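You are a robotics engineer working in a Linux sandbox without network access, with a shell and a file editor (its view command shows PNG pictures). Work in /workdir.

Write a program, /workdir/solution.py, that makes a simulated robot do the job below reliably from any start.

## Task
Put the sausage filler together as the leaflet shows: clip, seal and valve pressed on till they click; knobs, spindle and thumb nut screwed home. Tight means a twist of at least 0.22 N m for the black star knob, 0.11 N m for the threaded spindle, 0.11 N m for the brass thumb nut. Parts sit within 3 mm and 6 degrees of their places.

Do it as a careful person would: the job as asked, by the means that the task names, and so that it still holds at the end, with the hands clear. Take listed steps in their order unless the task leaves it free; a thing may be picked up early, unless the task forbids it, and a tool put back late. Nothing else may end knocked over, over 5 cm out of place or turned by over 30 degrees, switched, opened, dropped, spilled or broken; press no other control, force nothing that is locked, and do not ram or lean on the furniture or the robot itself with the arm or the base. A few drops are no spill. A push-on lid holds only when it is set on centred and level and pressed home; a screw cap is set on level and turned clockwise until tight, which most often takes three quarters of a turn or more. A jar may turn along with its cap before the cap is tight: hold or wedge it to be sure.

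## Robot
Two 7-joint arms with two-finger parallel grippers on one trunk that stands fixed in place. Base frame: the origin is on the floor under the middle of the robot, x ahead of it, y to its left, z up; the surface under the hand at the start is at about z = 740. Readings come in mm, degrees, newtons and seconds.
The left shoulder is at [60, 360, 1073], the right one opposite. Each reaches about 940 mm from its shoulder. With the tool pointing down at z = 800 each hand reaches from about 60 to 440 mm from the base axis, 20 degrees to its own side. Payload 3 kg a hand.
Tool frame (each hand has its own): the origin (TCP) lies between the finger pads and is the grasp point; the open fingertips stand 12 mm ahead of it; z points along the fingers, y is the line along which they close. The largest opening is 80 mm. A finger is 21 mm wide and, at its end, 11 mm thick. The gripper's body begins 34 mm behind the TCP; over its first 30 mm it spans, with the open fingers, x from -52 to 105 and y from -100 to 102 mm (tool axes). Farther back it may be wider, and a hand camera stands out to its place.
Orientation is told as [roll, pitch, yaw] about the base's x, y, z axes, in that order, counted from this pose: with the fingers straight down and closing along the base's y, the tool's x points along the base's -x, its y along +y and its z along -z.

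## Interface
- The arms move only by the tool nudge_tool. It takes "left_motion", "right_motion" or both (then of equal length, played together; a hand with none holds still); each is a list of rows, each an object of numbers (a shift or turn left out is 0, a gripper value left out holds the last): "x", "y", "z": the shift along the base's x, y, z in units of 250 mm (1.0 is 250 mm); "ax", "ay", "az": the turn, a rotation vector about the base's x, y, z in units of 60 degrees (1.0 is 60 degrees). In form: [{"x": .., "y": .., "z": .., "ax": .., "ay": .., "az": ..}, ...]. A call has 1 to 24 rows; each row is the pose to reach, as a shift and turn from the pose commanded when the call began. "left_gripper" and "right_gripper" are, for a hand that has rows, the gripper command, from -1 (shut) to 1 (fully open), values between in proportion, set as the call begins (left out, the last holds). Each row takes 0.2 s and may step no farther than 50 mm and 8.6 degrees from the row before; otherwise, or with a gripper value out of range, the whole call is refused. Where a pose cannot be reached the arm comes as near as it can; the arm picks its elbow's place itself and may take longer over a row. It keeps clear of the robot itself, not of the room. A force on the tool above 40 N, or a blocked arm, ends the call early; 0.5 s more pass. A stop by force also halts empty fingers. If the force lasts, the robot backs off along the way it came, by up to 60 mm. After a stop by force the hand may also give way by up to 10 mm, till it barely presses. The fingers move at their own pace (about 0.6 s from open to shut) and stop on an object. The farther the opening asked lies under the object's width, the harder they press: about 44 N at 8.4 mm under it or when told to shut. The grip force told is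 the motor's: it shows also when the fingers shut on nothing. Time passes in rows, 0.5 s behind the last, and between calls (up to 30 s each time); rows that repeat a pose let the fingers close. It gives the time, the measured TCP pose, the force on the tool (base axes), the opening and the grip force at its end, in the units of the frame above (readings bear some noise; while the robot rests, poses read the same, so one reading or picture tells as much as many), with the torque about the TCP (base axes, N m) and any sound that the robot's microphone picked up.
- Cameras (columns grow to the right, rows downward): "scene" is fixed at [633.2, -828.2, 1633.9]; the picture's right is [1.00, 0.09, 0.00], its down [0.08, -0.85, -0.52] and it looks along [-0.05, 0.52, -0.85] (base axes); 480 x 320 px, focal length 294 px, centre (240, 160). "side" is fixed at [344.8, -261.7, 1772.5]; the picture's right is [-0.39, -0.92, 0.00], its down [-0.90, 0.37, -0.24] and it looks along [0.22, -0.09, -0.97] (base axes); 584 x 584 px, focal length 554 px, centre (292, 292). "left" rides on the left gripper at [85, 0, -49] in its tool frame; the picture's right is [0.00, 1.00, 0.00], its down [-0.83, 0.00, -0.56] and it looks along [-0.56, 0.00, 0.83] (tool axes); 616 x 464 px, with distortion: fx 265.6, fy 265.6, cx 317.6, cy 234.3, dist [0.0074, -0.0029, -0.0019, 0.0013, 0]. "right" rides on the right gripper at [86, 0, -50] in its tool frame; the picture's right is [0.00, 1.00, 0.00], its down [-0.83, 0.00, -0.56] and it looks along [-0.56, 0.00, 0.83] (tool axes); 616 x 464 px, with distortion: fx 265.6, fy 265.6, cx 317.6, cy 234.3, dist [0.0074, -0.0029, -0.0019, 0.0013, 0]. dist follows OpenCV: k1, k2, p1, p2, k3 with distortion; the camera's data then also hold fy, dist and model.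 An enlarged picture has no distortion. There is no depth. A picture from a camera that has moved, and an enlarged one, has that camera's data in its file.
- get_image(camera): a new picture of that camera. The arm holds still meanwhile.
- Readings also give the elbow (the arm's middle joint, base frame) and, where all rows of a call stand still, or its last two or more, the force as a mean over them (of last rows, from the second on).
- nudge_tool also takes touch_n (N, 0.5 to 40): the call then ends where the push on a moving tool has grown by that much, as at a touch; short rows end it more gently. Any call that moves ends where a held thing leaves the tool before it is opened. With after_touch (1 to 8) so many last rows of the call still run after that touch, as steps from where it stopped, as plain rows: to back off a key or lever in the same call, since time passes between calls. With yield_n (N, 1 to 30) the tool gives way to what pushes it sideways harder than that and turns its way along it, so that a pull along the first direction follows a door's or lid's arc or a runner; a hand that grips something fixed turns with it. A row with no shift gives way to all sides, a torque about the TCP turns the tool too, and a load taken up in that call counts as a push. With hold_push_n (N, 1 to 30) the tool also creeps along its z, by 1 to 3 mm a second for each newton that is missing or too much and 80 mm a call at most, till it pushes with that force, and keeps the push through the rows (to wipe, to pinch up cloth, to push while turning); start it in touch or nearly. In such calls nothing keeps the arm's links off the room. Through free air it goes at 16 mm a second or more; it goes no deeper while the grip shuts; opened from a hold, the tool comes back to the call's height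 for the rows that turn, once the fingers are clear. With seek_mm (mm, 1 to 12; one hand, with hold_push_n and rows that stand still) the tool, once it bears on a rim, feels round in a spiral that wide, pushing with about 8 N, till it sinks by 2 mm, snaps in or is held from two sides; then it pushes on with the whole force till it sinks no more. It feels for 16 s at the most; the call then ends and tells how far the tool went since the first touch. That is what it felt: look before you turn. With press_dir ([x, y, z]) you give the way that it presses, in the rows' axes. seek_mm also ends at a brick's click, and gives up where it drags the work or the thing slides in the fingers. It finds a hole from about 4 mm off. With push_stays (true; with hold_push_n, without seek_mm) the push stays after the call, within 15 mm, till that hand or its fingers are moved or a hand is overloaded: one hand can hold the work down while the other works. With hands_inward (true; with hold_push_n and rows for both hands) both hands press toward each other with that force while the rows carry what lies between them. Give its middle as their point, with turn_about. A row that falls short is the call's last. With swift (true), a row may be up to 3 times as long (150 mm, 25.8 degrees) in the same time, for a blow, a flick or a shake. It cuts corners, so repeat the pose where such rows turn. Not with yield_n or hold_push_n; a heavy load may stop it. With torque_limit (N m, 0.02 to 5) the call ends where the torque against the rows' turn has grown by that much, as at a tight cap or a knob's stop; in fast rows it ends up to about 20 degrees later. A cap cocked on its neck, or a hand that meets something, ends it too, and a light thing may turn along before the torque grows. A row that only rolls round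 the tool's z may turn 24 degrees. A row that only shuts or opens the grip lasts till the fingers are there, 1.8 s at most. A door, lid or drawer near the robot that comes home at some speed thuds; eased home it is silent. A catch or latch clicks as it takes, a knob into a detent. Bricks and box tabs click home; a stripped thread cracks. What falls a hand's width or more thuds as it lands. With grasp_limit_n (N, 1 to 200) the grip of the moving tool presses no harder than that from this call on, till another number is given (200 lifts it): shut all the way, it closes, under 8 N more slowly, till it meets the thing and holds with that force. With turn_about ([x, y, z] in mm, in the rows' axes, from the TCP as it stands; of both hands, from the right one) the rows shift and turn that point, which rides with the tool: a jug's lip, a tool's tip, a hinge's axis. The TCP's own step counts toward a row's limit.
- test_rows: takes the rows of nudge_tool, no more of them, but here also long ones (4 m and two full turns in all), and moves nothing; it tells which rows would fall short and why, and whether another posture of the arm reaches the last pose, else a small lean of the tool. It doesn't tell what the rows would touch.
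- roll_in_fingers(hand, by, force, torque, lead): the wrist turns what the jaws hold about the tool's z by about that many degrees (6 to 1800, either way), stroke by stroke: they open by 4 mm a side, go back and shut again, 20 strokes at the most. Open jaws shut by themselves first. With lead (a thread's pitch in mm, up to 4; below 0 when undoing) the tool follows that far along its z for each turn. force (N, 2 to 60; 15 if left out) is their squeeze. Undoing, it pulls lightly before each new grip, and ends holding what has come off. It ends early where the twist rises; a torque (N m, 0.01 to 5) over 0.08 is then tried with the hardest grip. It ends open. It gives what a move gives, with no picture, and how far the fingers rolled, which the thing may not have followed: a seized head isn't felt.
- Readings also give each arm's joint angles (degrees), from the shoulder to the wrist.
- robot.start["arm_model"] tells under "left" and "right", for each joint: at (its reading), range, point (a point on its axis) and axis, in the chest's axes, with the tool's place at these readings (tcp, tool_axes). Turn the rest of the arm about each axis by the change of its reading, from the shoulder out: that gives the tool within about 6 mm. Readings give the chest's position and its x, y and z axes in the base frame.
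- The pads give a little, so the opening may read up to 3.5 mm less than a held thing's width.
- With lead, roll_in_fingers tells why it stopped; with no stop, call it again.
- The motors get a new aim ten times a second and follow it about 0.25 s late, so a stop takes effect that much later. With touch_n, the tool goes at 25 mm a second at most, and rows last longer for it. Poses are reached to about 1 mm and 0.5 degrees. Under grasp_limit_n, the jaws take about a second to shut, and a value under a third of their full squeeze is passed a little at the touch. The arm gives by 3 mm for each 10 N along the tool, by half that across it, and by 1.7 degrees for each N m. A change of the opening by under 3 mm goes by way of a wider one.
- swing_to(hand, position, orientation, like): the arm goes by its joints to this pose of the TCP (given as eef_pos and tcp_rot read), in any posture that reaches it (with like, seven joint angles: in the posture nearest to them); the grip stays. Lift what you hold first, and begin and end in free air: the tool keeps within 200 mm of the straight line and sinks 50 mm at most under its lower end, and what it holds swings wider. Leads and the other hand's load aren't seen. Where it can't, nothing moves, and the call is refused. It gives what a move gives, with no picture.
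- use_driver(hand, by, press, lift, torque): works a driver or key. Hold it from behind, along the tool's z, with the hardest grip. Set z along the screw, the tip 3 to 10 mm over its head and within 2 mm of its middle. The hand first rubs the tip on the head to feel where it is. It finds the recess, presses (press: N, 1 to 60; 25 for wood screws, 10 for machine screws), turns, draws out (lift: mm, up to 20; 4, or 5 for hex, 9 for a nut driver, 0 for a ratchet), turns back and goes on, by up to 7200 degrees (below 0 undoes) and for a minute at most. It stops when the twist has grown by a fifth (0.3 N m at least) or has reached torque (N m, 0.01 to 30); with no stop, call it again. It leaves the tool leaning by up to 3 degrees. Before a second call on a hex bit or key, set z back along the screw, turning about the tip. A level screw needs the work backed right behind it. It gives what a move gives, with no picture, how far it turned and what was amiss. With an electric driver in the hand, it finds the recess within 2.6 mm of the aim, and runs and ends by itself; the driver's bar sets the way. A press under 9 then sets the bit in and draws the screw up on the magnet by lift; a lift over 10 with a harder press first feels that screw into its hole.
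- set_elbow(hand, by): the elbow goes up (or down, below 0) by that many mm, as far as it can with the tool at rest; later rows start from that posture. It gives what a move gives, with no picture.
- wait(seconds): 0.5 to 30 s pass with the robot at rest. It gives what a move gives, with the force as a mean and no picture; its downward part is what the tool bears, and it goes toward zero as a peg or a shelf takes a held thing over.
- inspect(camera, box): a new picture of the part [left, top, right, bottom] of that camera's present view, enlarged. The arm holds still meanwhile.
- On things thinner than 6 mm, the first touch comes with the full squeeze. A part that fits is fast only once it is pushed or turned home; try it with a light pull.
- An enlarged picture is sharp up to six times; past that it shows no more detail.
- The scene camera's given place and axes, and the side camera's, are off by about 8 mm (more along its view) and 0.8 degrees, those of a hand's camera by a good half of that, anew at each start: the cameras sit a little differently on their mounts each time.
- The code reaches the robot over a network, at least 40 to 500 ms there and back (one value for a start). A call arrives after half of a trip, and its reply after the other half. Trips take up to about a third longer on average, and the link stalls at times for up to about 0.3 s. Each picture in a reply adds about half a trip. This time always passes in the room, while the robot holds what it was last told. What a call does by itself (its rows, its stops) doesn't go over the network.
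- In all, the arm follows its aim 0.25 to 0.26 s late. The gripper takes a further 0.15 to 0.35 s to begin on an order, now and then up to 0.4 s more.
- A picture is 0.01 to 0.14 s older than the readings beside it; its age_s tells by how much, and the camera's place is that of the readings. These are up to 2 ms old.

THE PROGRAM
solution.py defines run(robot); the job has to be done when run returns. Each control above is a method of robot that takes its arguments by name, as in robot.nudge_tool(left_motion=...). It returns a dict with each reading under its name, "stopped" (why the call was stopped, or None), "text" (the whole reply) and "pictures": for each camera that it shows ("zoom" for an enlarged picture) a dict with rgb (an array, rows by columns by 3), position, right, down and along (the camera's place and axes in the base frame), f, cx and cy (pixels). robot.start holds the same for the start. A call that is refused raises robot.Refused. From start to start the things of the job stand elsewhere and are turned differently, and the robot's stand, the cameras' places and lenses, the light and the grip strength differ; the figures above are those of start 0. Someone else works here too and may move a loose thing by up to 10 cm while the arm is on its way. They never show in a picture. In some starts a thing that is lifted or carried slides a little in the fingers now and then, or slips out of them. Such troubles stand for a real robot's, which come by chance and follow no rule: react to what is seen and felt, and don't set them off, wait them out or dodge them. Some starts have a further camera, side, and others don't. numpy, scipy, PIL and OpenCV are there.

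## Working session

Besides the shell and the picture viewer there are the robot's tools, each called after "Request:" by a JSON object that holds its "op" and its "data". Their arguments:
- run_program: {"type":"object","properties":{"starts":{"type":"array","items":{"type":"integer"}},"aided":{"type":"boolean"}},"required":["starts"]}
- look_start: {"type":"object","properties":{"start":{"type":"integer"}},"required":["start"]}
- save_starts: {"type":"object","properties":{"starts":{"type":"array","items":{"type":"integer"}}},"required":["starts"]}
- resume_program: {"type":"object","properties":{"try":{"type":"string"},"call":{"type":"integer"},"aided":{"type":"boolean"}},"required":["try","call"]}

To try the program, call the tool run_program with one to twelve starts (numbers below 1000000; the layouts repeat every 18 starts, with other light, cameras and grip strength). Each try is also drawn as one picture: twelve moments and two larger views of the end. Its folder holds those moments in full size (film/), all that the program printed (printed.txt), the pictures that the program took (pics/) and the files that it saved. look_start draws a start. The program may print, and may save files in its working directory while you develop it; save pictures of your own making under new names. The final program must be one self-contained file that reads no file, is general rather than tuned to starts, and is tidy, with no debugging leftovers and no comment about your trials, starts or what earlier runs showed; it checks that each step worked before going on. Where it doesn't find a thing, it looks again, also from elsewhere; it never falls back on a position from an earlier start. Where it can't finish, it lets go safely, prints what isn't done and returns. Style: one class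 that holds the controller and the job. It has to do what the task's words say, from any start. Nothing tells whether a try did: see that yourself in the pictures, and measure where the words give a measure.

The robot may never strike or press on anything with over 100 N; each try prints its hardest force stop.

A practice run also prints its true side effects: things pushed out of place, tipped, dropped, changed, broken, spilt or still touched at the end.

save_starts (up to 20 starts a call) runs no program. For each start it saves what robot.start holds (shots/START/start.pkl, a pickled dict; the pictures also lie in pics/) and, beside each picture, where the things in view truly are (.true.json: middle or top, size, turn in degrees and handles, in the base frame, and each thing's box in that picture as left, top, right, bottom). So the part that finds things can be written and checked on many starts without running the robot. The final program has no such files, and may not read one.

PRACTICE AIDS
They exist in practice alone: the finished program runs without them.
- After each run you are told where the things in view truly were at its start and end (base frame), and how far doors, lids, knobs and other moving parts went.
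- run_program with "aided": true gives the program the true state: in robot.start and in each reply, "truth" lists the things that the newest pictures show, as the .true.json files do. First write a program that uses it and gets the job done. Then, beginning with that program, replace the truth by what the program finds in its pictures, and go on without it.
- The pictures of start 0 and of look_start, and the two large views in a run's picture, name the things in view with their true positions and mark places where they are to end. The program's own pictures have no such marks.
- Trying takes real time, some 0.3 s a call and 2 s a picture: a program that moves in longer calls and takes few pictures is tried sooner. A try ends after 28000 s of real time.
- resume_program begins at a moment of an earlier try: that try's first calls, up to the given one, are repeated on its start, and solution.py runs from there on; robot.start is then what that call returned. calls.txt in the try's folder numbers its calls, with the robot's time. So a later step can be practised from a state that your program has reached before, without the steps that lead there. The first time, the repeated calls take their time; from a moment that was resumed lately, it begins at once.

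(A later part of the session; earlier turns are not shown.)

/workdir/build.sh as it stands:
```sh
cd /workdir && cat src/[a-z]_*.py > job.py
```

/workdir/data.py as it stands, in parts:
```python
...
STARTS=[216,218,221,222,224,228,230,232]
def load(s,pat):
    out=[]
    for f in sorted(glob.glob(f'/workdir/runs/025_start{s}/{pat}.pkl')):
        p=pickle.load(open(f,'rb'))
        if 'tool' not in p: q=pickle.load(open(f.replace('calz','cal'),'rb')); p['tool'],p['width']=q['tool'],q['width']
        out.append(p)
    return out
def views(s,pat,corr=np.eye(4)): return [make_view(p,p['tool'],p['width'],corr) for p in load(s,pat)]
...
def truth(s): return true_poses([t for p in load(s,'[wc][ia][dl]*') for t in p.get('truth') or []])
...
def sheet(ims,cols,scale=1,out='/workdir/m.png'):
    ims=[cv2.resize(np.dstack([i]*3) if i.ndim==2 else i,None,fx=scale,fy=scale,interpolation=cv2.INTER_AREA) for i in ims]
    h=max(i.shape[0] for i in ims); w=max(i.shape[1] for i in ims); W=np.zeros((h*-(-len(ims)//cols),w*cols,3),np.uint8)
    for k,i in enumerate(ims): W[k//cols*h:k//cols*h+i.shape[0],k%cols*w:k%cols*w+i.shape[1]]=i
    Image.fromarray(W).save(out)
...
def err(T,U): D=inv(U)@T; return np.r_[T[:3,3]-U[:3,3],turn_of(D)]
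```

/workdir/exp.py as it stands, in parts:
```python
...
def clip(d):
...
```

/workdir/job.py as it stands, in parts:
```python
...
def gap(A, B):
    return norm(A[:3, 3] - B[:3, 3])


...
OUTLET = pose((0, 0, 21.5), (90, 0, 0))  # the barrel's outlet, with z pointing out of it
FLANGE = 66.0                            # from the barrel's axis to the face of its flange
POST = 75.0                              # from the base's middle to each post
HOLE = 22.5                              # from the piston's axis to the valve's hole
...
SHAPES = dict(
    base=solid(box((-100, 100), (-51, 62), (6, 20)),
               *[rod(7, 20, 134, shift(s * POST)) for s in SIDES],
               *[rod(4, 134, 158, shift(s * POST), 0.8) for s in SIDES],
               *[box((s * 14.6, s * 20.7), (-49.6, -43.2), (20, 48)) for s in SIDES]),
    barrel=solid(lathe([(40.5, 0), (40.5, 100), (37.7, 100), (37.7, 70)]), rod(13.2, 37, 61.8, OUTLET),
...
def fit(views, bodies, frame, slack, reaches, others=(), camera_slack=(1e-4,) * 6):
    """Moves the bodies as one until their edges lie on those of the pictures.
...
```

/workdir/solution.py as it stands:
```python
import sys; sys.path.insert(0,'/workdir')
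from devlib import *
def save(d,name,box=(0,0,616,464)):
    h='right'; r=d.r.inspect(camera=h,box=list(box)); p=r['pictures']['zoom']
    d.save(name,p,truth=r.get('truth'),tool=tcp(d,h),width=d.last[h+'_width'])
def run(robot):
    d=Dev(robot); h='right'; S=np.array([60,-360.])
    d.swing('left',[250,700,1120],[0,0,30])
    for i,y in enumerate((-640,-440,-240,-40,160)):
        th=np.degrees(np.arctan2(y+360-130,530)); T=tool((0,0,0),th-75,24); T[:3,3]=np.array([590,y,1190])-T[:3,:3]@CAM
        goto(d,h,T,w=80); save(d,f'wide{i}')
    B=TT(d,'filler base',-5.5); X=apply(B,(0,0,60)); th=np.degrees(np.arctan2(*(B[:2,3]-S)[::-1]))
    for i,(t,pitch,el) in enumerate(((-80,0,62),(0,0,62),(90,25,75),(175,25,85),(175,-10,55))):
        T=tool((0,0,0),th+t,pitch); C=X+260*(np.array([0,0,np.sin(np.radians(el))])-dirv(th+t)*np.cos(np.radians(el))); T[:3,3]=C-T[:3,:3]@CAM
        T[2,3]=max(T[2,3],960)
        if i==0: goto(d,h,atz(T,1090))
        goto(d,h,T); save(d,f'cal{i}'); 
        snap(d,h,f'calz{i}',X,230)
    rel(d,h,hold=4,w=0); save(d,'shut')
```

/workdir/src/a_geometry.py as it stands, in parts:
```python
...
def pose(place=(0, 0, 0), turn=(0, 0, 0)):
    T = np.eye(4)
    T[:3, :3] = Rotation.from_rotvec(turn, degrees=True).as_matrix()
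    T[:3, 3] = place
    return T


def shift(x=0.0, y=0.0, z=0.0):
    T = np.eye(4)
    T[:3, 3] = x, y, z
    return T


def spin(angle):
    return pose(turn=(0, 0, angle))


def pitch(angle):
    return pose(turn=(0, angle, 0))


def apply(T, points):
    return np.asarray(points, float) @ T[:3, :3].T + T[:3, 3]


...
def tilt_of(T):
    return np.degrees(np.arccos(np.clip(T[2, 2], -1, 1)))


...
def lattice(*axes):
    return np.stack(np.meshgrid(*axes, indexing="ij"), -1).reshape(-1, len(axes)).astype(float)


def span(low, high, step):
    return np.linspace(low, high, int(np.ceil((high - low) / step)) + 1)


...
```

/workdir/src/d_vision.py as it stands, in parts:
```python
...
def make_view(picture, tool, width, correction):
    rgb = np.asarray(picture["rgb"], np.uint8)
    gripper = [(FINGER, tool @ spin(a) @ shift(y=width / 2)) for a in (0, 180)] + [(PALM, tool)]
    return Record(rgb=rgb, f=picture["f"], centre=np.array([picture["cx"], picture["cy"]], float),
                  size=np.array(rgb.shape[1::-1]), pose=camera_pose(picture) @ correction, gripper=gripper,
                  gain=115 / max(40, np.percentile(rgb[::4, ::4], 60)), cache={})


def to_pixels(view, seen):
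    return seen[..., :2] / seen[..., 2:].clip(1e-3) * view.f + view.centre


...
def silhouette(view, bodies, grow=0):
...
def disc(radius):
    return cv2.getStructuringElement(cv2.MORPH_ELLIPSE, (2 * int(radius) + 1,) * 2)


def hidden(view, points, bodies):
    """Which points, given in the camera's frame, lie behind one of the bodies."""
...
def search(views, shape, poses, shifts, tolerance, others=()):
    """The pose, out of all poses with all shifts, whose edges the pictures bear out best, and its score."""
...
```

```bash
cd /workdir; cat > src/c_parts.py <<'E'


# ---------------------------------------------------------------------------------------------- parts
# parent, seat: the part's place in the leaflet;  repeat: the turn about its z that leaves it the same;
# entry: the way from where it meets the filler to its seat;  rests: how it can lie on a table;
# grip, turns, leans: where and how the fingers may take it;  opening, width: the jaws before and on it.

def part(colour, parent, seat, repeat, entry, grip, turns, leans, opening, width, rest=np.eye(4), **more):
    return Record(**{"colour": colour, "parent": parent, "seat": seat, "repeat": repeat, "entry": entry,
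                     "grip": grip, "turns": turns, "leans": leans, "opening": opening, "width": width,
                     "rest": rest, "clicks": False, "thread": None, **more})


def thread(lead, turns, limit, torque):
    """Pitch and length of a thread, the twist that ends running it down, and the twist that tightens it."""
    return Record(lead=lead, turns=turns, limit=limit, torque=torque)


ANY, EITHER = range(0, 360, 15), (0, 180)
LEANS = (0, 12, -12, 24, -24, 35, -35)
LYING = shift(z=16.7) @ pitch(96.8)
KNOB = dict(colour="black", parent="base", repeat=60, entry=10, grip=shift(z=22), turns=range(0, 360, 60),
            leans=LEANS, opening=54, width=33.7, thread=thread(1.25, 5.6, 0.15, 0.38))
PARTS = {
    "base": part("green", None, None, 360, 0, None, (), (), 36, 13),
    "block": part("wood", None, None, 360, 0, None, (), (), 0, 0),
    "barrel": part("meat", "base", shift(z=20), 360, 22, shift(0, 39.1, 91), ANY, LEANS, 24, 3.6),
    "nozzle": part("white", "barrel", OUTLET @ shift(z=FLANGE), 0, 23, shift(z=35) @ pitch(-90), EITHER,
                   (0, 15, -15, 30, -30), 42, 19.3, rest=LYING),
    "clip": part("red", "barrel", shift(0, -FLANGE, 8), 180, 31, shift(z=42), (90, 270), LEANS, 56, 37.4, clicks=True),
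    "piston": part("white", "barrel", shift(z=70) @ spin(-60), 360, 30, shift(z=34), ANY, LEANS, 40, 20.6),
    "seal": part("orange", "piston", shift(z=6), 0, 24, shift(z=16), ANY, LEANS[:5], 80, 72.6, clicks=True),
    "valve": part("blue", "piston", shift(HOLE, 0, 7), 0, 8, shift(z=35), ANY, LEANS, 28, 10.5, clicks=True),
    "bridge": part("green", "base", shift(z=134), 180, 24, shift(z=14), EITHER, LEANS, 54, 32.5),
    "knob 1": part(seat=shift(POST, 0, 148), **KNOB),
    "knob 2": part(seat=shift(-POST, 0, 148), **KNOB),
    "spindle": part(None, "base", shift(z=130), 90, 18, shift(z=91), ANY, LEANS, 42, 22.7,
                    thread=thread(3, 4, 0.08, 0.18)),
    "crank": part("white", "spindle", shift(z=95.3), 360, 23, shift(z=14), EITHER, LEANS, 46, 23.4),
    "nut": part("brass", "spindle", shift(z=108.7), 0, 9, shift(z=21), ANY, LEANS, 42, 24.1,
                thread=thread(1, 6.3, 0.08, 0.18))}
STEPS = [name for name, spec in PARTS.items() if spec.parent]
IN_BLOCK = dict(valve=shift(0, -30, 26), spindle=shift(0, 22, 4))


def shape_of(name):
    return SHAPES[name.split()[0]]
E
cat > src/e_finding.py <<'E'


# ------------------------------------------------------------------------------- finding on the table
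# A colour is a range of log(red / green), log(blue / green) and log(brightness), each less the table's.

COLOURS = dict(table=((-0.06, -0.06, -0.2), (0.06, 0.06, 0.2)), grey=((-0.07, -0.07, -0.5), (0.07, 0.07, 0.2)),
               white=((-0.1, -0.12, 0.2), (0.12, 0.1, 9)), black=((-0.1, -0.1, -9), (0.12, 0.12, -0.2)),
               green=((-2, -0.4, -9), (-0.15, 0.05, 9)), red=((0.55, -0.28, -9), (3, 0.2, 9)),
               orange=((0.26, -1, -9), (1.2, -0.17, 9)), brass=((-0.05, -3, -9), (0.42, -0.5, 9)),
               wood=((0.1, -0.46, -9), (0.32, -0.17, 9)), meat=((0.16, -0.16, -9), (0.55, 0.1, 9)),
               blue=((-2, 0.25, -9), (0, 3, 9)))
CELL = 2.5
XS, YS = np.arange(150, 1150, CELL), np.arange(-1000, 520, CELL)


def table_tones(view):
    """The picture in the terms of COLOURS; the table is what has the commonest hue."""
    if "tones" not in view.cache:
        r, g, b = cv2.split(np.log(cv2.GaussianBlur(view.rgb.astype(np.float32), (0, 0), 0.7) + 8))
        tones = np.dstack([r - g, b - g, (r + g + b) / 3])
        view.cache["clear"] = ~silhouette(view, view.gripper, 4)
        small, clear = tones[2::4, 2::4], view.cache["clear"][2::4, 2::4]
        counts, reds, blues = np.histogram2d(*small[clear][:, :2].T, bins=np.arange(-0.3, 0.3, 0.01))
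        i, j = np.unravel_index(cv2.GaussianBlur(counts, (0, 0), 1.5).argmax(), counts.shape)
        plain = clear & (norm(small[..., :2] - (reds[i] + 0.005, blues[j] + 0.005), axis=2) < 0.045)
        level = np.ones_like(small) * np.median(small[plain], axis=0)
        for band in (0.25, 0.2, 0.15, 0.15):
            weight = (clear & (abs(small - level) < (0.04, 0.04, band)).all(2))[..., None].astype(np.float32)
            sums = cv2.GaussianBlur(np.dstack([small * weight, weight]), (0, 0), 7)
            level = (sums[..., :3] + 0.02 * level) / (sums[..., 3:] + 0.02)
        view.cache["tones"] = tones - cv2.resize(level, tuple(view.size))
    return view.cache["tones"]


def colour_map(views, colour, height):
    """For each cell of a level plane, the share of the views that see this colour there, and their number."""
    hits, seen = np.zeros((2, len(XS), len(YS)), np.float32)
    for view in views:
        shown = cv2.inRange(table_tones(view), *COLOURS[colour]) > 0
        layers = np.dstack([shown & view.cache["clear"], view.cache["clear"]]).astype(np.float32)
        M = inv(view.pose) @ shift(XS[0], YS[0], height)
        lens = np.c_[np.eye(3)[:, :2] * view.f, [*(view.centre - 0.5), 1]]
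        flat = cv2.warpPerspective(layers, lens @ (M[:3, [1, 0, 3]] * (CELL, CELL, 1)), (len(YS), len(XS)),
                                   flags=cv2.INTER_LINEAR | cv2.WARP_INVERSE_MAP)
        hits += flat[..., 0]
        seen += flat[..., 1]
    return hits / seen.clip(1), seen


def footprint(shape, T, size, origin):
    """The cells that a body covers, on a grid of that size whose first cell lies at origin."""
    mask = np.zeros(size, np.uint8)
    cells = (apply(T, shape.vertices)[:, :2] - origin) / CELL
    for corners in cells[shape.faces][..., ::-1].round().astype(np.int32):
        cv2.fillConvexPoly(mask, corners, 1)
    return mask


def sightings(views, name, rest, table, allowed, count=3):
    """The likeliest poses of a part by its colour and its outline from above, best first, with scores."""
    shape, spec = shape_of(name), PARTS[name]
    points = apply(rest, shape.cloud)
    height = min(0.8 * points[:, 2].max(), np.percentile(points[:, 2], 30) + 25)
    own, _ = colour_map(views, spec.colour, table + (85 if name == "barrel" else height))
    around = 0.5 * colour_map(views, "grey", table)[0] - 0.7 * own
    half = int(norm(points[:, :2], axis=1).max() / CELL) + 8
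    round_part = np.ptp(np.ptp(points[:, :2], axis=0)) < 5
    best, yaws = np.full(own.shape, -9, np.float32), np.zeros(own.shape)
    for yaw in [0] if round_part else range(0, 360, 10):
        inside = footprint(shape, spin(yaw) @ rest, (2 * half + 1,) * 2, -half * CELL)
        ring = cv2.dilate(inside, disc(6)) - cv2.dilate(inside, disc(1))
        score = cv2.filter2D(own, -1, inside / inside.sum()) + cv2.filter2D(around, -1, ring / ring.sum())
        yaws[score > best] = yaw
        best = np.maximum(best, score)
    best[~allowed] = -9
    found = []
    for _ in range(count):
        i, j = np.unravel_index(best.argmax(), best.shape)
        found.append((float(best[i, j]), shift(XS[i], YS[j], table) @ spin(yaws[i, j]) @ rest))
        cv2.circle(best, (int(j), int(i)), max(12, half - 8), -9, -1)
    return found
E
sh build.sh; cat > t4.py <<'E'
from data import *
import time
C=pickle.load(open('corr.pkl','rb')); ims=[]
for s in STARTS:
    tr=truth(s); V=views(s,'wide?',C[s]); t=time.time()
    line=f'{s} '
    for n,sp in PARTS.items():
        if n in('spindle','knob 2'): continue
        f=sightings(V,n,sp.rest if n!='valve' else shift(z=26),740,np.ones((len(XS),len(YS)),bool),4)
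        ok=[min(norm(T[:2,3]-tr[k][:2,3]) for k in tr if k[:4]==n[:4]) for sc,T in f]
        line+=f'| {n[:4]} '+' '.join(f'{sc:.2f}'+(f'*{d:.0f}' if d<70 else '') for (sc,T),d in list(zip(f,ok))[:4 if n[0]=='k' else 2])
    print(line,round(time.time()-t,1))
    g,seen=colour_map(V,'grey',740); ims.append(np.dstack([g*255,colour_map(V,'table',740)[0]*255,seen*50]).astype(np.uint8)[::-1,::-1])
sheet(ims,3,1)
E
python t4.py
```

```text
216 | base 1.16*13 0.68| bloc 1.00*1 0.82| barr 1.04*6 0.52| nozz 1.25*2 1.09| clip 1.16*2 0.67*31| pist 1.29*3 0.84| seal 1.29*2 0.57*67| valv 0.75*1 0.63| brid 1.22*1 0.84| knob 1.21 1.18 1.15*9 1.15*2| cran 1.24 1.08| nut 1.14*2 0.50 6.8
218 | base 1.07*18 0.69| bloc 1.04 1.02*11| barr 1.06*3 0.55| nozz 1.31 1.22*2| clip 1.23*1 0.61*29| pist 1.19*1 0.87| seal 1.37*1 0.59*65| valv 0.79 0.71*3| brid 1.22*4 0.80| knob 1.17*3 1.15 1.15*4 1.11| cran 1.21 1.11| nut 1.17*3 0.50 6.8
221 | base 1.11*21 0.69| bloc 0.96*4 0.83| barr 1.06*7 0.53| nozz 1.19*2 1.01| clip 1.22*1 0.60*30| pist 1.18*2 0.82| seal 1.22*3 0.57*65| valv 0.81*2 0.59| brid 1.29*2 0.78| knob 1.23*6 1.18 1.17*5 1.10| cran 1.18 1.02| nut 1.19*3 0.50 6.7
222 | base 1.10*11 0.70| bloc 1.01*5 0.88| barr 1.00*3 0.56| nozz 1.13*4 0.99| clip 1.24*4 0.58*27| pist 1.19*5 0.83| seal 1.35*4 0.58*69| valv 0.73*3 0.50| brid 1.21*6 0.78| knob 1.25*2 1.20 1.19 1.16*12| cran 1.12 1.00| nut 1.14*4 0.50 6.5
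224 | base 1.03*10 0.70| bloc 0.98*2 0.87| barr 1.03*7 0.55| nozz 1.08*5 1.00| clip 1.22*1 0.77| pist 1.19*4 0.83| seal 1.34*2 0.58*66| valv 0.81*2 0.50| brid 1.30*1 0.79| knob 1.19 1.13*3 1.11*3 1.07| cran 1.03 1.02| nut 1.18*1 0.78 6.4
228 | base 1.19*2 0.70| bloc 0.99*4 0.93| barr 1.08*4 0.52| nozz 1.16*3 1.00| clip 1.22*3 0.64*33| pist 1.22*9 0.83| seal 1.36*2 0.59*64| valv 0.73*2 0.50| brid 1.29*2 0.81| knob 1.25 1.23*4 1.19*14 1.14| cran 1.17 1.03| nut 1.18*3 0.50 6.5
230 | base 1.13*18 0.69| bloc 1.00*4 0.84| barr 1.10*5 0.53| nozz 1.18*1 1.00| clip 1.18*1 0.57*29| pist 1.23*1 0.83| seal 1.35*2 0.59*65| valv 0.75*3 0.63| brid 1.34*4 0.83| knob 1.18*6 1.16*3 1.16 1.05| cran 1.18 1.07| nut 1.16*4 0.50 6.5
232 | base 1.04*19 0.70| bloc 0.94*2 0.78| barr 1.01*11 0.53| nozz 1.19*4 1.00| clip 1.22*1 0.60*30| pist 1.16*2 0.93| seal 1.34*2 0.58*65| valv 0.87*5 0.68| brid 1.33*1 0.85| knob 1.20*5 1.17 1.12*5 1.11| cran 1.21 1.07| nut 1.14*1 0.50 6.3
```

View /workdir/m.png

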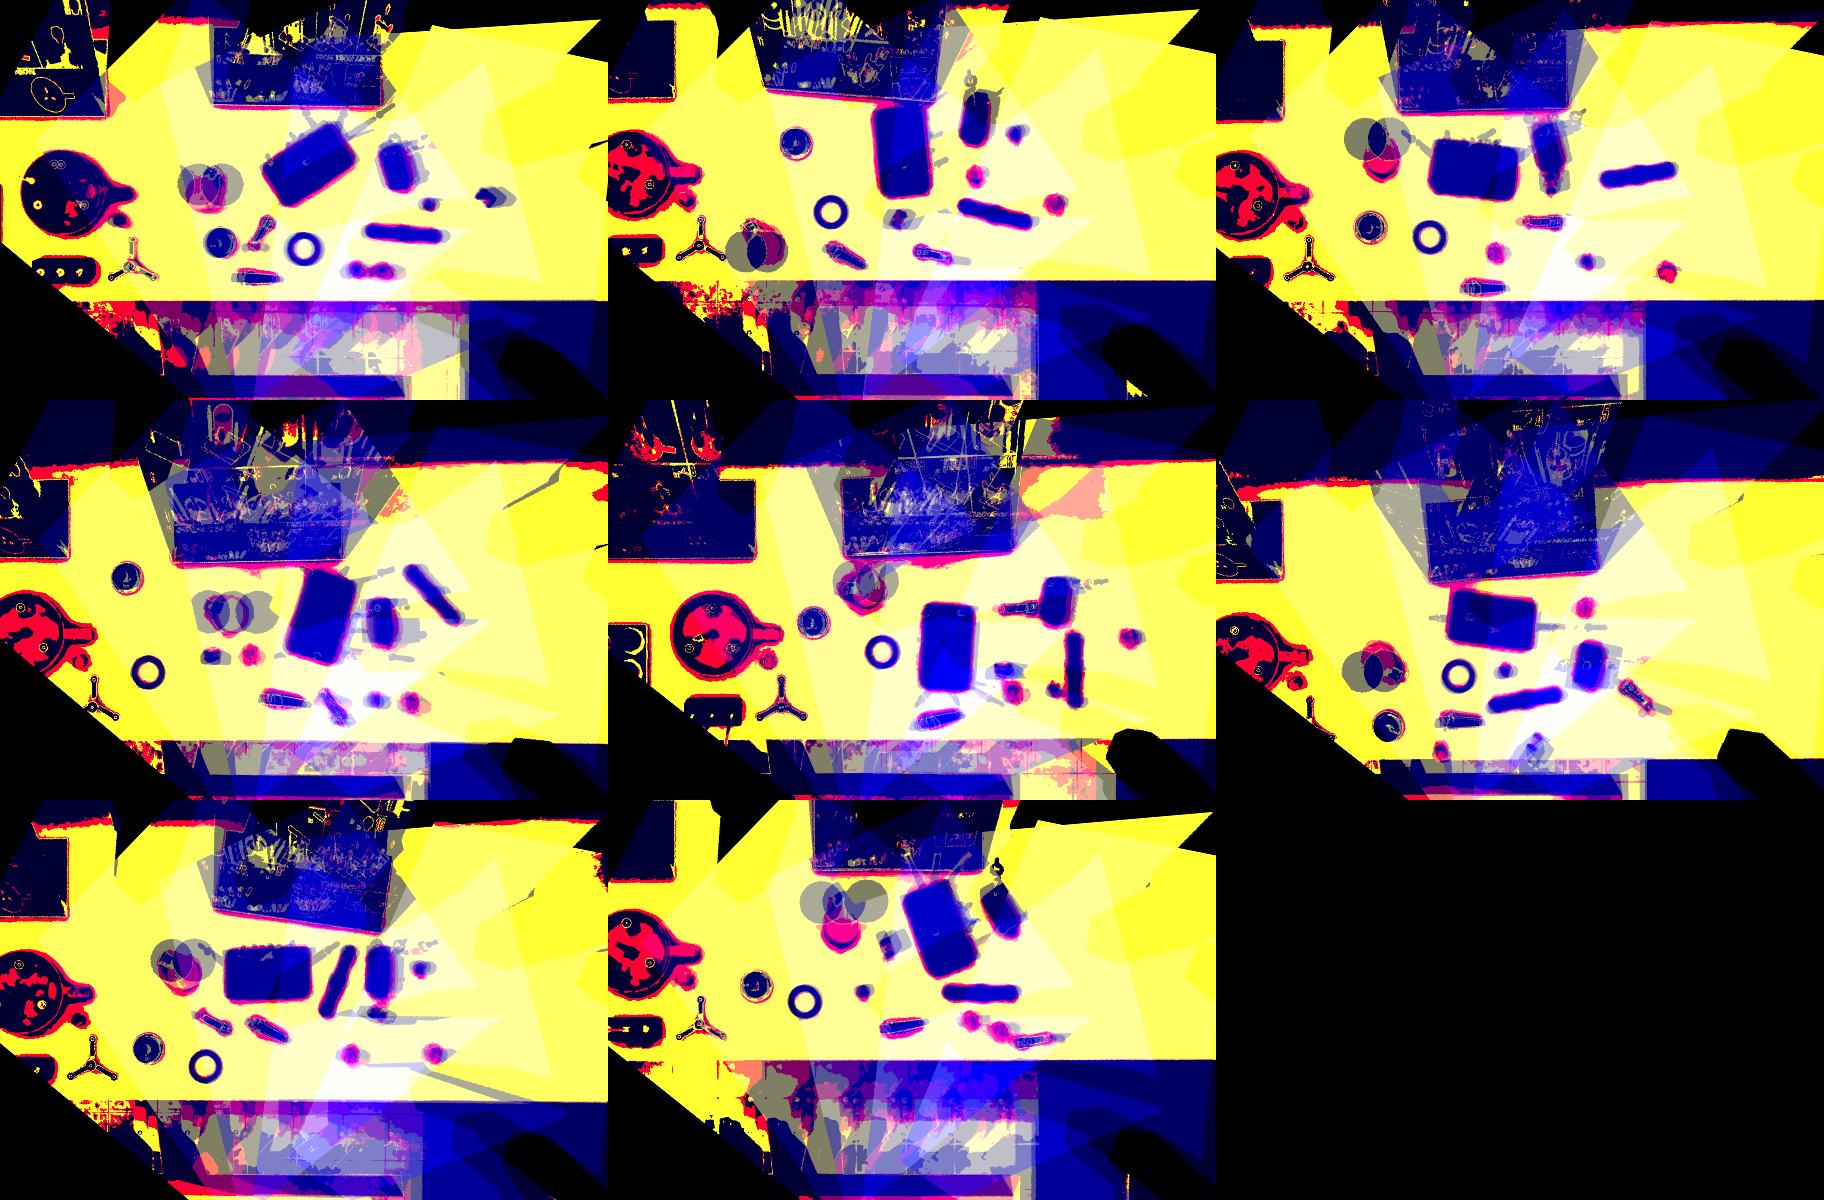

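```bash
cd /workdir; cat >> src/e_finding.py <<'E'


def table_top(views, table):
    """The cells of the table's top, and those of them that are bare."""
    share, _ = colour_map(views, "table", table)
    sure = cv2.morphologyEx((share > 0.7).astype(np.uint8), cv2.MORPH_OPEN, disc(3))
    _, labels, stats, _ = cv2.connectedComponentsWithStats(sure)
    largest = (labels == 1 + stats[1:, cv2.CC_STAT_AREA].argmax()).astype(np.uint8)
    top = cv2.fillConvexPoly(np.zeros_like(sure), cv2.convexHull(cv2.findNonZero(largest)), 1) > 0
    return top, top & (share > 0.4)


def turned(T, angles):
    """The pose turned about the upright through its origin, by each of the angles."""
    return [shift(*T[:3, 3]) @ spin(a) @ shift(*-T[:3, 3]) @ T for a in angles]


def in_sight(views, point):
    """The views that show a point, nearest first."""
    def shows(view):
        seen = apply(inv(view.pose), [point])
        return (abs(to_pixels(view, seen) - view.size / 2) < view.size / 2 - 8).all() and seen[0, 2] > 20 \
            and not hidden(view, seen, view.gripper)[0]
    return sorted(filter(shows, views), key=lambda view: norm(view.pose[:3, 3] - point))


def locate(views, name, guess, reach, swing, others=()):
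    """Fits a part that rests on something level, within reach mm and swing degrees of the guess."""
    shape, spec = shape_of(name), PARTS[name]
    views = in_sight(views, apply(guess, shape.cloud.mean(0)))[:4]
    if not views:
        return Record(pose=guess, quality=0.0)
    radius = np.ptp(apply(guess, shape.cloud)[:, :2], axis=0).max() / 2
    swing = min(swing, spec.repeat / 2) if tilt_of(guess) < 10 else swing
    step = max(1.0, reach / 8)
    angles = span(-swing, swing, np.degrees(2.5 * max(step, 1.5) / radius)) if swing else [0]
    shifts = lattice(span(-reach, reach, step), span(-reach, reach, step), [0])
    T, _ = search(views, shape, turned(guess, angles), shifts, step, others)
    found = fit(views, [(shape, T)], shift(*T[:3, 3]), (4, 4, 0, 0, 0, 8 * bool(swing)),
                (3 * step, 2 * step, 2, 1.5, 1, 1), others)
    return Record(pose=found.motion @ T, quality=found.quality)
E
sh build.sh; cat > t4.py <<'E'
from data import *
import time
C=pickle.load(open('corr.pkl','rb')); ims=[]
for s in STARTS:
    tr=truth(s); V=views(s,'wide?',C[s]); t=time.time()
    line=f'{s} '; top,bare=table_top(V,740)
    for n,sp in PARTS.items():
        if n in('spindle','knob 2'): continue
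        f=sightings(V,n,sp.rest if n!='valve' else shift(z=26),740,top,5 if n[0]=='k' else 3 if n in('crank','nozzle') else 2 if n in('block','valve') else 1)
        line+=f'| {n[:4]}'
        for sc,T in f:
            r=locate(V,n,T,45 if n=='crank' else 16,180)
            k=min((k for k in tr if k[:4]==n[:4]),key=lambda k:gap(r.pose,tr[k])); e=err(r.pose,tr[k])
            line+=f' {sc:.2f}/{r.quality:.2f}'+(f'*{norm(e[:2]):.0f},{e[5] if n!="nozzle" else norm(e[3:]):.0f}' if norm(e[:2])<70 else '')
    print(line,round(time.time()-t,1))
E
python t4.py
```

```text
Traceback (most recent call last):
  File "/workdir/t4.py", line 12, in <module>
    r=locate(V,n,T,45 if n=='crank' else 16,180)
  File "/workdir/job.py", line 543, in locate
    T, _ = search(views, shape, turned(guess, angles), shifts, step, others)
           ~~~~~~^^^^^^^^^^^^^^^^^^^^^^^^^^^^^^^^^^^^^^^^^^^^^^^^^^^^^^^^^^^
  File "/workdir/job.py", line 420, in search
    clear = edge_maps(view, int(np.clip(round(tolerance * scale), 1, 9)))[way, v, u]
            ~~~~~~~~~^^^^^^^^^^^^^^^^^^^^^^^^^^^^^^^^^^^^^^^^^^^^^^^^^^^^
  File "/workdir/job.py", line 398, in edge_maps
    across, down = (cv2.Sobel(image, cv2.CV_32F, *order, scale=1 / 8) for order in ((1, 0), (0, 1)))
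    ^^^^^^^^^^^^
  File "/workdir/job.py", line 398, in <genexpr>
    across, down = (cv2.Sobel(image, cv2.CV_32F, *order, scale=1 / 8) for order in ((1, 0), (0, 1)))
                    ~~~~~~~~~^^^^^^^^^^^^^^^^^^^^^^^^^^^^^^^^^^^^^^^^
cv2.error: OpenCV(4.12.0) /io/opencv/modules/imgproc/src/filter.simd.hpp:3096: error: (-213:The function/feature is not implemented) Unsupported combination of buffer format (=22), and destination format (=21) in function 'getLinearColumnFilter'
```

```bash
cd /workdir; sed -i 's|gain=115 / max(40, np.percentile(rgb\[::4, ::4\], 60))|gain=115 / max(40, float(np.percentile(rgb[::4, ::4], 60)))|' src/d_vision.py; sh build.sh; python t4.py
```

```text
216 | base 1.16/0.84*1,-0| bloc 1.00/0.66*1,-2 0.73/0.76| barr 1.04/0.73*1,-1| nozz 1.25/0.85*3,180 1.05/0.52 1.01/0.52| clip 1.16/0.87*1,-2| pist 1.29/0.65*1,-1| seal 1.29/0.69*2,3| valv 0.75/0.65*0,73 0.50/0.47| brid 1.22/0.73*1,180| knob 1.18/0.75 1.16/0.52 1.15/0.69*1,-173 1.15/0.61*1,175 1.07/0.57| cran 1.24/0.37 1.08/0.38 1.03/0.45| nut 1.14/0.59*2,14 12.3
218 | base 1.07/0.83*0,-0| bloc 1.04/0.82 1.02/0.92*1,-0| barr 1.06/0.87*1,-0| nozz 1.22/0.96*1,180 1.00/0.35 0.93/0.57| clip 1.23/0.91*1,-180| pist 1.19/0.78*0,0| seal 1.37/0.86*1,31| valv 0.71/0.98*2,100 0.59/0.68| brid 1.22/0.78*2,180| knob 1.17/0.86*2,172 1.15/0.88 1.15/0.82*2,-129 1.11/0.38 1.07/0.56| cran 1.21/0.51 1.10/0.41 1.00/0.29| nut 1.17/0.63*1,141 11.2
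221 | base 1.11/0.74*3,-1| bloc 0.96/0.89*1,-180 0.83/0.54| barr 1.06/0.79*1,0| nozz 1.19/0.88*3,180 0.98/0.43 0.98/0.42| clip 1.22/0.91*1,-0| pist 1.18/0.85*1,-0| seal 1.22/0.85*1,-16| valv 0.81/0.93*1,77 0.50/0.00| brid 1.29/0.73*1,180| knob 1.23/0.87*2,3 1.18/0.85 1.17/0.84*3,-9 1.10/0.42 1.09/0.65| cran 1.18/0.42 1.02/0.44 0.98/0.52| nut 1.19/0.66*2,6 11.0
222 | base 1.10/0.81*2,0| bloc 1.01/0.81*2,0 0.88/0.60| barr 1.00/0.74*4,1| nozz 1.13/0.76*1,180 0.99/0.49 0.91/0.51| clip 1.24/0.87*3,-179| pist 1.19/0.80*4,-0| seal 1.35/0.83*4,160| valv 0.73/0.76*2,86 0.50/0.25| brid 1.21/0.59*4,179| knob 1.25/0.70*5,70 1.20/0.00 1.19/0.93 1.16/0.63*4,126 1.14/0.06| cran 1.12/0.38 1.00/0.49 0.95/0.44| nut 1.14/0.60*1,75 11.2
224 | base 1.03/0.82*1,0| bloc 0.98/0.90*1,-180 0.87/0.47| barr 1.03/0.88*2,0| nozz 1.08/0.93*1,180 0.99/0.42 0.95/0.55| clip 1.22/0.89*1,-1| pist 1.19/0.89*1,1| seal 1.34/0.87*2,-2| valv 0.81/0.92*1,98 0.50/0.58| brid 1.30/0.86*1,180| knob 1.19/0.75 1.13/0.89*2,124 1.11/0.70*2,-4 1.07/0.63 1.06/0.45| cran 1.03/0.44 1.02/0.40 0.97/0.45| nut 1.18/0.78*2,-46 11.3
228 | base 1.19/0.78*2,1| bloc 0.99/0.81*1,1 0.86/0.42| barr 1.08/0.75*3,-3| nozz 1.16/0.73*3,180 1.00/0.54 0.98/0.43| clip 1.22/0.86*2,-180| pist 1.22/0.77*2,4| seal 1.36/0.79*2,-165| valv 0.73/0.77*2,102 0.50/0.00| brid 1.29/0.61*2,-179| knob 1.25/0.86 1.23/0.77*1,60 1.19/0.97*3,179 1.14/0.73 1.02/0.51| cran 1.17/0.45 1.03/0.42 0.98/0.40| nut 1.18/0.59*2,-58 11.5
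230 | base 1.13/0.82*1,-1| bloc 1.00/0.81*3,180 0.84/0.61| barr 1.10/0.90*1,-2| nozz 1.18/0.87*1,180 1.00/0.40 0.93/0.50| clip 1.18/0.58*1,6| pist 1.23/0.87*1,2| seal 1.35/0.83*1,-111| valv 0.75/0.60*2,92 0.63/0.00| brid 1.34/0.71*2,-0| knob 1.18/0.84*3,-58 1.16/0.76*1,7 1.16/0.80 1.05/0.31 1.05/0.55| cran 1.18/0.48 1.07/0.45 1.00/0.48| nut 1.16/0.57*5,131 10.7
232 | base 1.04/0.76*1,-0| bloc 0.94/0.87*1,-179 0.78/0.41| barr 1.01/0.65*3,-14| nozz 1.19/0.85*1,180 1.00/0.38 0.94/0.24| clip 1.22/0.85*1,2| pist 1.16/0.82*0,0| seal 1.34/0.88*1,-145| valv 0.87/0.94*1,61 0.50/0.53| brid 1.33/0.78*1,180| knob 1.20/0.59*3,178 1.17/0.76 1.12/0.68*4,-49 1.11/0.49 1.08/0.50| cran 1.21/0.35 1.07/0.47 0.98/0.17| nut 1.14/0.89*1,154 11.4
```

```bash
cd /workdir; python - <<'E'
import pickle
s=pickle.load(open('shots/4/start.pkl','rb'))
print([k for k in s])
import json
print(json.dumps(s['arm_model']['right'])[:3500]); print([k for k in s['arm_model']])
E
cat handov.py; tail -30 runs/023_start4/printed.txt | cut -c1-330
```

```text
['stopped', 'text', 'time', 'left_eef_pos', 'left_tcp_rot', 'left_contact_force', 'left_torque', 'left_width', 'left_finger_force', 'left_joint angles', 'left_elbow', 'right_eef_pos', 'right_tcp_rot', 'right_contact_force', 'right_torque', 'right_width', 'right_finger_force', 'right_joint angles', 'right_elbow', 'chest position', 'chest axes', 'pictures']
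from vis import *; from devlib import Rof
import pickle,glob
from PIL import Image
run=sorted(glob.glob('runs/*'))[-1]; ims=[]
for n,st in [('h0',20)]:
    p=pickle.load(open(f'{run}/{n}.pkl','rb')); v=View(p); T=np.eye(4); T[:3,:3]=Rof(p['tcp'][1]); T[:3,3]=p['tcp'][0]
    # rectify on the tool plane that faces the camera
    ax=0 if abs(T[0,0])>.7 else 1
    k=2.0 if st==20 else 5.0; W,H=640,640
    a=(np.arange(W)-W/2)/k; z=(np.arange(H)-H+30*k)/k
    X=np.zeros((H,W,3)); X[...,ax]=a[None]; X[...,2]=z[:,None]
    uv=(v.project(apply(T,X))-.5).astype(np.float32); im=cv2.remap(v.rgb,uv[...,0],uv[...,1],cv2.INTER_LINEAR)
    for g in np.arange(-300,301,st):
        u=int(g*k+W/2); w=int(g*k+H-30*k); o=im.copy()
        cv2.line(o,(u,0),(u,H),(255,0,0) if g==0 else (0,255,255),1); cv2.line(o,(0,w),(W,w),(255,0,0) if g==0 else (0,255,255),1); im=cv2.addWeighted(im,.65,o,.35,0)
        if g%(2*st)==0: cv2.putText(im,str(g),(u,H-5),0,.4,(255,255,0)); cv2.putText(im,str(g),(2,w),0,.4,(255,255,0))
    ims.append(im)

Image.fromarray(np.hstack([ims[0][-462:],np.array(Image.open(run+'/a.png')),np.array(Image.open(run+'/c.png'))][:]) if 0 else ims[0][200:]).save('h.png')
   truth [('crank', [683.0, -132.0, 988.0], 5.0, 0)]
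   truth [('crank', [684.0, -132.0, 985.0], 5.0, 8)]
grip [ 404.8 -256.7  761.6] [-0.1, -0.3, 0.1] F [0.5, -0.7, -0.2] M [-0.01, -0.01, -0.01] w 24.2 12.1 
lifted [ 404.3 -256.   791.9] [-0.1, -0.3, 0.1] F [0.7, 0.7, -1.3] M [-0.03, -0.01, 0.01] w 24.2 12.4 
   truth [('brass thumb nut', [404.0, -256.0, 781.0], -111.0, 0)]
   truth [('brass thumb nut', [650.0, -135.0, 1005.0], -51.0, 0)]
touch [ 650.6 -134.4 1005.4] [0.0, 0.2, 60.1] F [0.3, -0.4, 1.0] M [0.03, 0.03, 0.01] w 24.0 11.2 stopped in row 8 (right hand): the force on the tool changed by as much as was asked; the commanded pose now lies on the row's line, as far along as the tool got
[ 0.6 -0.4  7.6] 265.4
   truth [('brass thumb nut', [650.0, -134.0, 996.0], -50.0, 0)]
fw 2.2s j7 96 [ 650.6 -134.7 1005.1] [0.1, -0.1, -77.7] F [-0.2, -0.4, -0.4] M [-0.02, 0.01, 0.04] w 24.0 11.3 
    [([650.0, -134.0, 995.0], 172.0, 0)]
fw 4.8s j7 93 [ 650.1 -133.5 1004.3] [0.1, -0.2, -74.6] F [-0.5, -0.3, 0.2] M [-0.04, 0.01, -0.02] w 24.4 11.4 
    [([650.0, -134.0, 994.0], -110.0, 0)]
fw 5.0s j7 92 [ 649.9 -133.4 1003.8] [0.1, 0.1, -73.9] F [0.8, 0.5, -0.6] M [0.0, 0.01, -0.03] w 24.2 11.2 
    [([650.0, -134.0, 994.0], -31.0, 0)]
fw 4.8s j7 92 [ 650.2 -135.2 1003.5] [-0.1, 0.0, -74.2] F [-0.8, 0.6, -0.8] M [0.05, 0.0, 0.0] w 24.2 11.6 
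    [([650.0, -135.0, 993.0], 47.0, 0)]
fw 5.3s j7 92 [ 649.5 -134.5 1002.8] [0.0, -0.1, -74.3] F [-0.7, 0.0, 2.2] M [-0.02, 0.0, 0.01] w 23.8 10.1 
    [([650.0, -134.0, 992.0], 124.0, 0)]
fw 4.9s j7 92 [ 651.1 -134.6 1002.4] [0.1, -0.1, -74.1] F [-0.2, 0.3, 2.3] M [0.04, 0.02, -0.04] w 23.9 11.7 
    [([650.0, -134.0, 991.0], -158.0, 0)]
fw 5.8s j7 93 [ 651.5 -132.8 1000.9] [0.2, 0.0, -74.7] F [-0.7, -0.9, 0.7] M [0.0, 0.01, -0.04] w 24.3 11.5 
    [([650.0, -134.0, 990.0], -81.0, 0)]
fw 4.9s j7 91 [ 651.3 -132.5 1000.6] [-0.1, -0.2, -73.4] F [-0.5, -0.9, 0.2] M [-0.03, 0.02, -0.01] w 24.2 10.9 
    [([650.0, -134.0, 990.0], 0.0, 0)]
fw 3.3s j7 -120 [ 649.6 -133.   999.9] [0.1, 0.0, 144.1] F [0.2, -0.3, 0.0] M [0.02, -0.04, 0.06] w 24.0 10.5 stopped in row 9 (right hand): the torque grew by the amount asked; the commanded pose is now the measured one
    [([650.0, -134.0, 990.0], -52.0, 0)]
roll 13s [ 650.  -133.   999.9] [0.1, 0.0, 123.1] F [0.2, -0.8, 0.3] M [0.03, 0.02, 0.04] w 37.9 0.0 fingers rolled: 12.0 | strokes: 2 | stopped: the twist at the wrist rose to the torque asked for
    [([650.0, -134.0, 990.0], -72.0, 0)]
    [([650.0, -134.0, 929.0], -91.0, 0)]Traceback (most recent call last):
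  File "<stdin>", line 5, in <module>
KeyError: 'arm_model'
```

```bash
cd /workdir; grep -l "sphere\|arm_model" runs/*/printed.txt runs/*/solution.py | head; grep -h -i "sphere\|capsule\|\"hand\"" runs/00*/printed.txt | head -3 | cut -c1-3500; ls runs/002_start0 runs/003_start0 | head -40
```

```text
runs/002_start0/printed.txt
runs/002_start0/solution.py
runs/002_start0:
calls.txt
film
film.png
pics
printed.txt
solution.py

runs/003_start0:
calls.txt
film
film.png
leaf.pkl
leaf.png
leaf0.pkl
leaf0.png
leaf1.pkl
leaf1.png
leaf2.pkl
leaf2.png
leaf3.pkl
leaf3.png
leaf4.pkl
leaf4.png
leaf5.pkl
leaf5.png
leaf6.pkl
leaf6.png
leaf7.pkl
leaf7.png
leaf8.pkl
leaf8.png
pics
printed.txt
solution.py
```

```bash
cd /workdir; cut -c1-2600 runs/002_start0/printed.txt | head -40
```

```text
dict_keys(['stopped', 'text', 'time', 'left_eef_pos', 'left_tcp_rot', 'left_contact_force', 'left_torque', 'left_width', 'left_finger_force', 'left_joint angles', 'left_elbow', 'right_eef_pos', 'right_tcp_rot', 'right_contact_force', 'right_torque', 'right_width', 'right_finger_force', 'right_joint angles', 'right_elbow', 'chest position', 'chest axes', 'truth', 'pictures', 'arm_model'])
{'left': {'at': [40.17, 9.52, 5.17, 109.93, -0.98, 60.59, 45.77], 'range': [[-164.0, 164.0], [-99.0, 99.0], [-164.0, 164.0], [6.0, 174.0], [-164.0, 164.0], [-33.0, 179.0], [-209.0, 119.0]], 'point': [[60.0, 360.0, 0.0], [60.0, 360.0, 0.0], [99.9, 326.3, 311.7], [157.0, 268.3, 298.1], [419.7, 0.7, 181.4], [419.7, 0.7, 181.4], [481.1, -62.3, 74.4]], 'axis': [[0.0, 0.0, -1.0], [0.645, 0.7642, 0.0], [-0.1263, 0.1066, -0.9862], [0.7104, 0.7037, -0.0149], [-0.6079, 0.624, 0.491], [0.7163, 0.6978, -0.0001], [0.0001, 0.0, 1.0]], 'slides': [False, False, False, False, False, False, False], 'tcp': [481.1, -62.3, -25.6], 'tool_axes':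 [[-1.0, -0.0004, 0.0001], [-0.0004, 1.0, 0.0], [-0.0001, 0.0, -1.0]]}, 'right': {'at': [-28.09, -23.14, 1.99, 152.1, 1.07, 51.04, -26.97], 'range': [[-164.0, 164.0], [-99.0, 99.0], [-164.0, 164.0], [6.0, 174.0], [-164.0, 164.0], [-33.0, 179.0], [-209.0, 119.0]], 'point': [[60.0, -360.0, 0.0], [60.0, -360.0, 0.0], [-49.5, -301.5, 290.6], [18.7, -334.7, 323.0], [331.9, -491.9, 145.6], [331.9, -491.9, 145.6], [410.4, -531.7, 38.6]], 'axis': [[0.0, 0.0, 1.0], [0.4709, 0.8822, 0.0], [-0.3466, 0.185, 0.9196], [0.4424, 0.8967, -0.0137], [0.6934, -0.3516, -0.6289], [0.4529, 0.8916, 0.0009], [0.0003, 0.0008, -1.0]], 'slides': [False, False, False, False, False, False, False], 'tcp': [410.4, -531.6, -61.4], 'tool_axes': [[-1.0, -0.0008, -0.0003], [-0.0008, 1.0, 0.0008], [0.0003, 0.0008, -1.0]]}}
[{'name': 'green filler base', 'centre': [733.0, -249.0, 819.0], 'size': [200.0, 113.0, 158.0], 'yaw': 123.0, 'tilt': 0, 'foot_top_z': [740.0, 898.0]}, {'name': 'filled steel barrel', 'centre': [674.0, 2.0, 790.0], 'size': [80.0, 106.0, 100.0], 'yaw': 55.0, 'tilt': 0, 'foot_top_z': [740.0, 840.0]}, {'name': 'white nozzle', 'centre': [459.0, -122.0, 754.0], 'size': [33.0, 33.0, 103.0], 'yaw': 86.0, 'tilt': 97, 'foot_top_z': [731.0, 776.0]}, {'name': 'white piston', 'centre': [543.0, -32.0, 760.0], 'size': [73.0, 73.0, 40.0], 'yaw': 107.0, 'tilt': 0, 'foot_top_z': [740.0, 780.0]}, {'name': 'green bridge bar', 'centre': [566.0, -485.0, 747.0], 'size': [176.0, 33.0, 14.0], 'yaw': -94.0, 'tilt': 0, 'foot_top_z': [740.0, 754.0]}, {'name': 'crank', 'centre': [565.0, -129.0, 762.0], 'size': [88.0, 24.0, 45.0], 'yaw': 148.0, 'tilt': 0, 'foot_top_z': [740.0, 785.0]}, {'name': 'red nozzle clip', 'centre': [651.0, -690.0, 764.0], 'size': [38.0, 18.0, 48.0], 'yaw': 53.0, 'tilt': 0, 'foot_top_z': [740.0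, 788.0]}, {'name': 'orange seal ring', 'centre': [527.0, -238.0, 744.0], 'size': [73.0, 73.0, 9.0], 'yaw': -3.0, 'tilt': 0, 'foot_top_z': [740.0, 749.0]}, {'name': 'blue air valve', 'centre': [699.0, -477.0, 781.0], 'size': [12.0, 12.0, 30.0], 'yaw': -73.0, 'tilt': 0, 'foot_top_z': [766.0, 796.0]}, {'name': 'black star knob', 'centre': [479.0, -369.0, 753.0], 'size': [35.0, 35.0, 26.0], 'yaw': 171.0, 'tilt': 0, 'foot_top_z': [740.0, 766.0]}, {'name': 'black star knob', 'centre': [476.0, -437.0, 753.0], 'size': [35.0, 35.0, 26.0], 'yaw': 156.0, 'tilt': 0, 'foot_top_z': [740.0, 766.0]}, {'name': 'threaded spindle', 'centre': [749.0, -461.0, 803.0], 'size': [23.0, 23.0, 118.0], 'yaw': -73.0, 'tilt': 0, 'foot_top_z': [744.0, 861.0]}, {'name': 'brass thumb nut', 'centre': [636.0, -548.0, 751.0], 'size': [25.0, 25.0, 22.0], 'yaw': -14.0, 'tilt': 0, 'foot_top_z': [740.0, 762.0]}, {'name': 'three-armed crown', 'centre': [503.0, 185.0, 749.0], 'size': [126.0, 111.0, 18.0], 'yaw': -90.0, 'tilt': 0, 'foot_top_z': [740.0, 758.0]}, {'name': 'spindle block', 'centre': [728.0, -468.0, 757.0], 'size': [50.0, 96.0, 34.0], 'yaw': -73.0, 'tilt': 0, 'foot_top_z': [740.0, 774.0]}, {'name': 'black crown knob', 'centre': [598.0, 215.0, 753.0], 'size': [33.0, 33.0, 26.0], 'yaw': -90.0, 'tilt': 0, 'foot_top_z': [740.0, 766.0]}]
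2.16 times; it has an f, cx and cy of its own
time: 2.3
left_eef_pos: [560.1, 98.4, 1049.7]
left_tcp_rot: [0.0, 0.0, 0.1]
left_contact_force: [-0.4, -0.3, -0.2]
left_torque: [0.0, -0.01, 0.01]
left_width: 80.0
left_finger_force: 0.1
left_joint angles: [29.3, 4.0, -1.8, 116.9, 0.1, 59.2, 27.5]
left_elbow: [153.6, 310.9, 1381.7]
right_eef_pos: [410.5, -531.3, 1012.1]
right_tcp_rot: [0.1, 0.1, 0.0]
right_contact_force: [0.8, -0.1, -0.2]
right_torque: [0.02, -0.02, 0.02]
right_width: 79.9
right_finger_force: 0.0
right_joint angles: [-28.1, -23.1, 2.0, 152.1, 1.1, 51.0, -27.0]
right_elbow: [20.7, -333.0, 1393.4]
chest position: [-0.5, -0.7, 1072.5]
chest axes: [[1.0, 0.0001, 0.0], [-0.0001, 1.0, 0.0001], [0.0, -0.0001, 1.0]]
time: 5.3
left_eef_pos: [559.6, 98.4, 1050.1]
left_tcp_rot: [0.0, 0.0, 0.2]
left_contact_force: [-0.1, -0.1, -0.4]
left_torque: [0.02, -0.03, 0.01]
left_width: 80.0
left_finger_force: 0.1
left_joint angles: [29.4, 3.9, -1.8, 116.9, 0.1, 59.2, 27.5]
left_elbow: [153.6, 310.9, 1381.7]
right_eef_pos: [701.0, -229.6, 1010.6]
right_tcp_rot: [0.1, -29.7, -0.1]
right_contact_force: [-0.2, 0.2, 0.3]
right_torque: [-0.02, 0.01, 0.02]
right_width: 79.9
right_finger_force: 0.1
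right_joint angles: [21.4, 12.4, -10.6, 123.0, -13.0, 15.9, 23.4]
```

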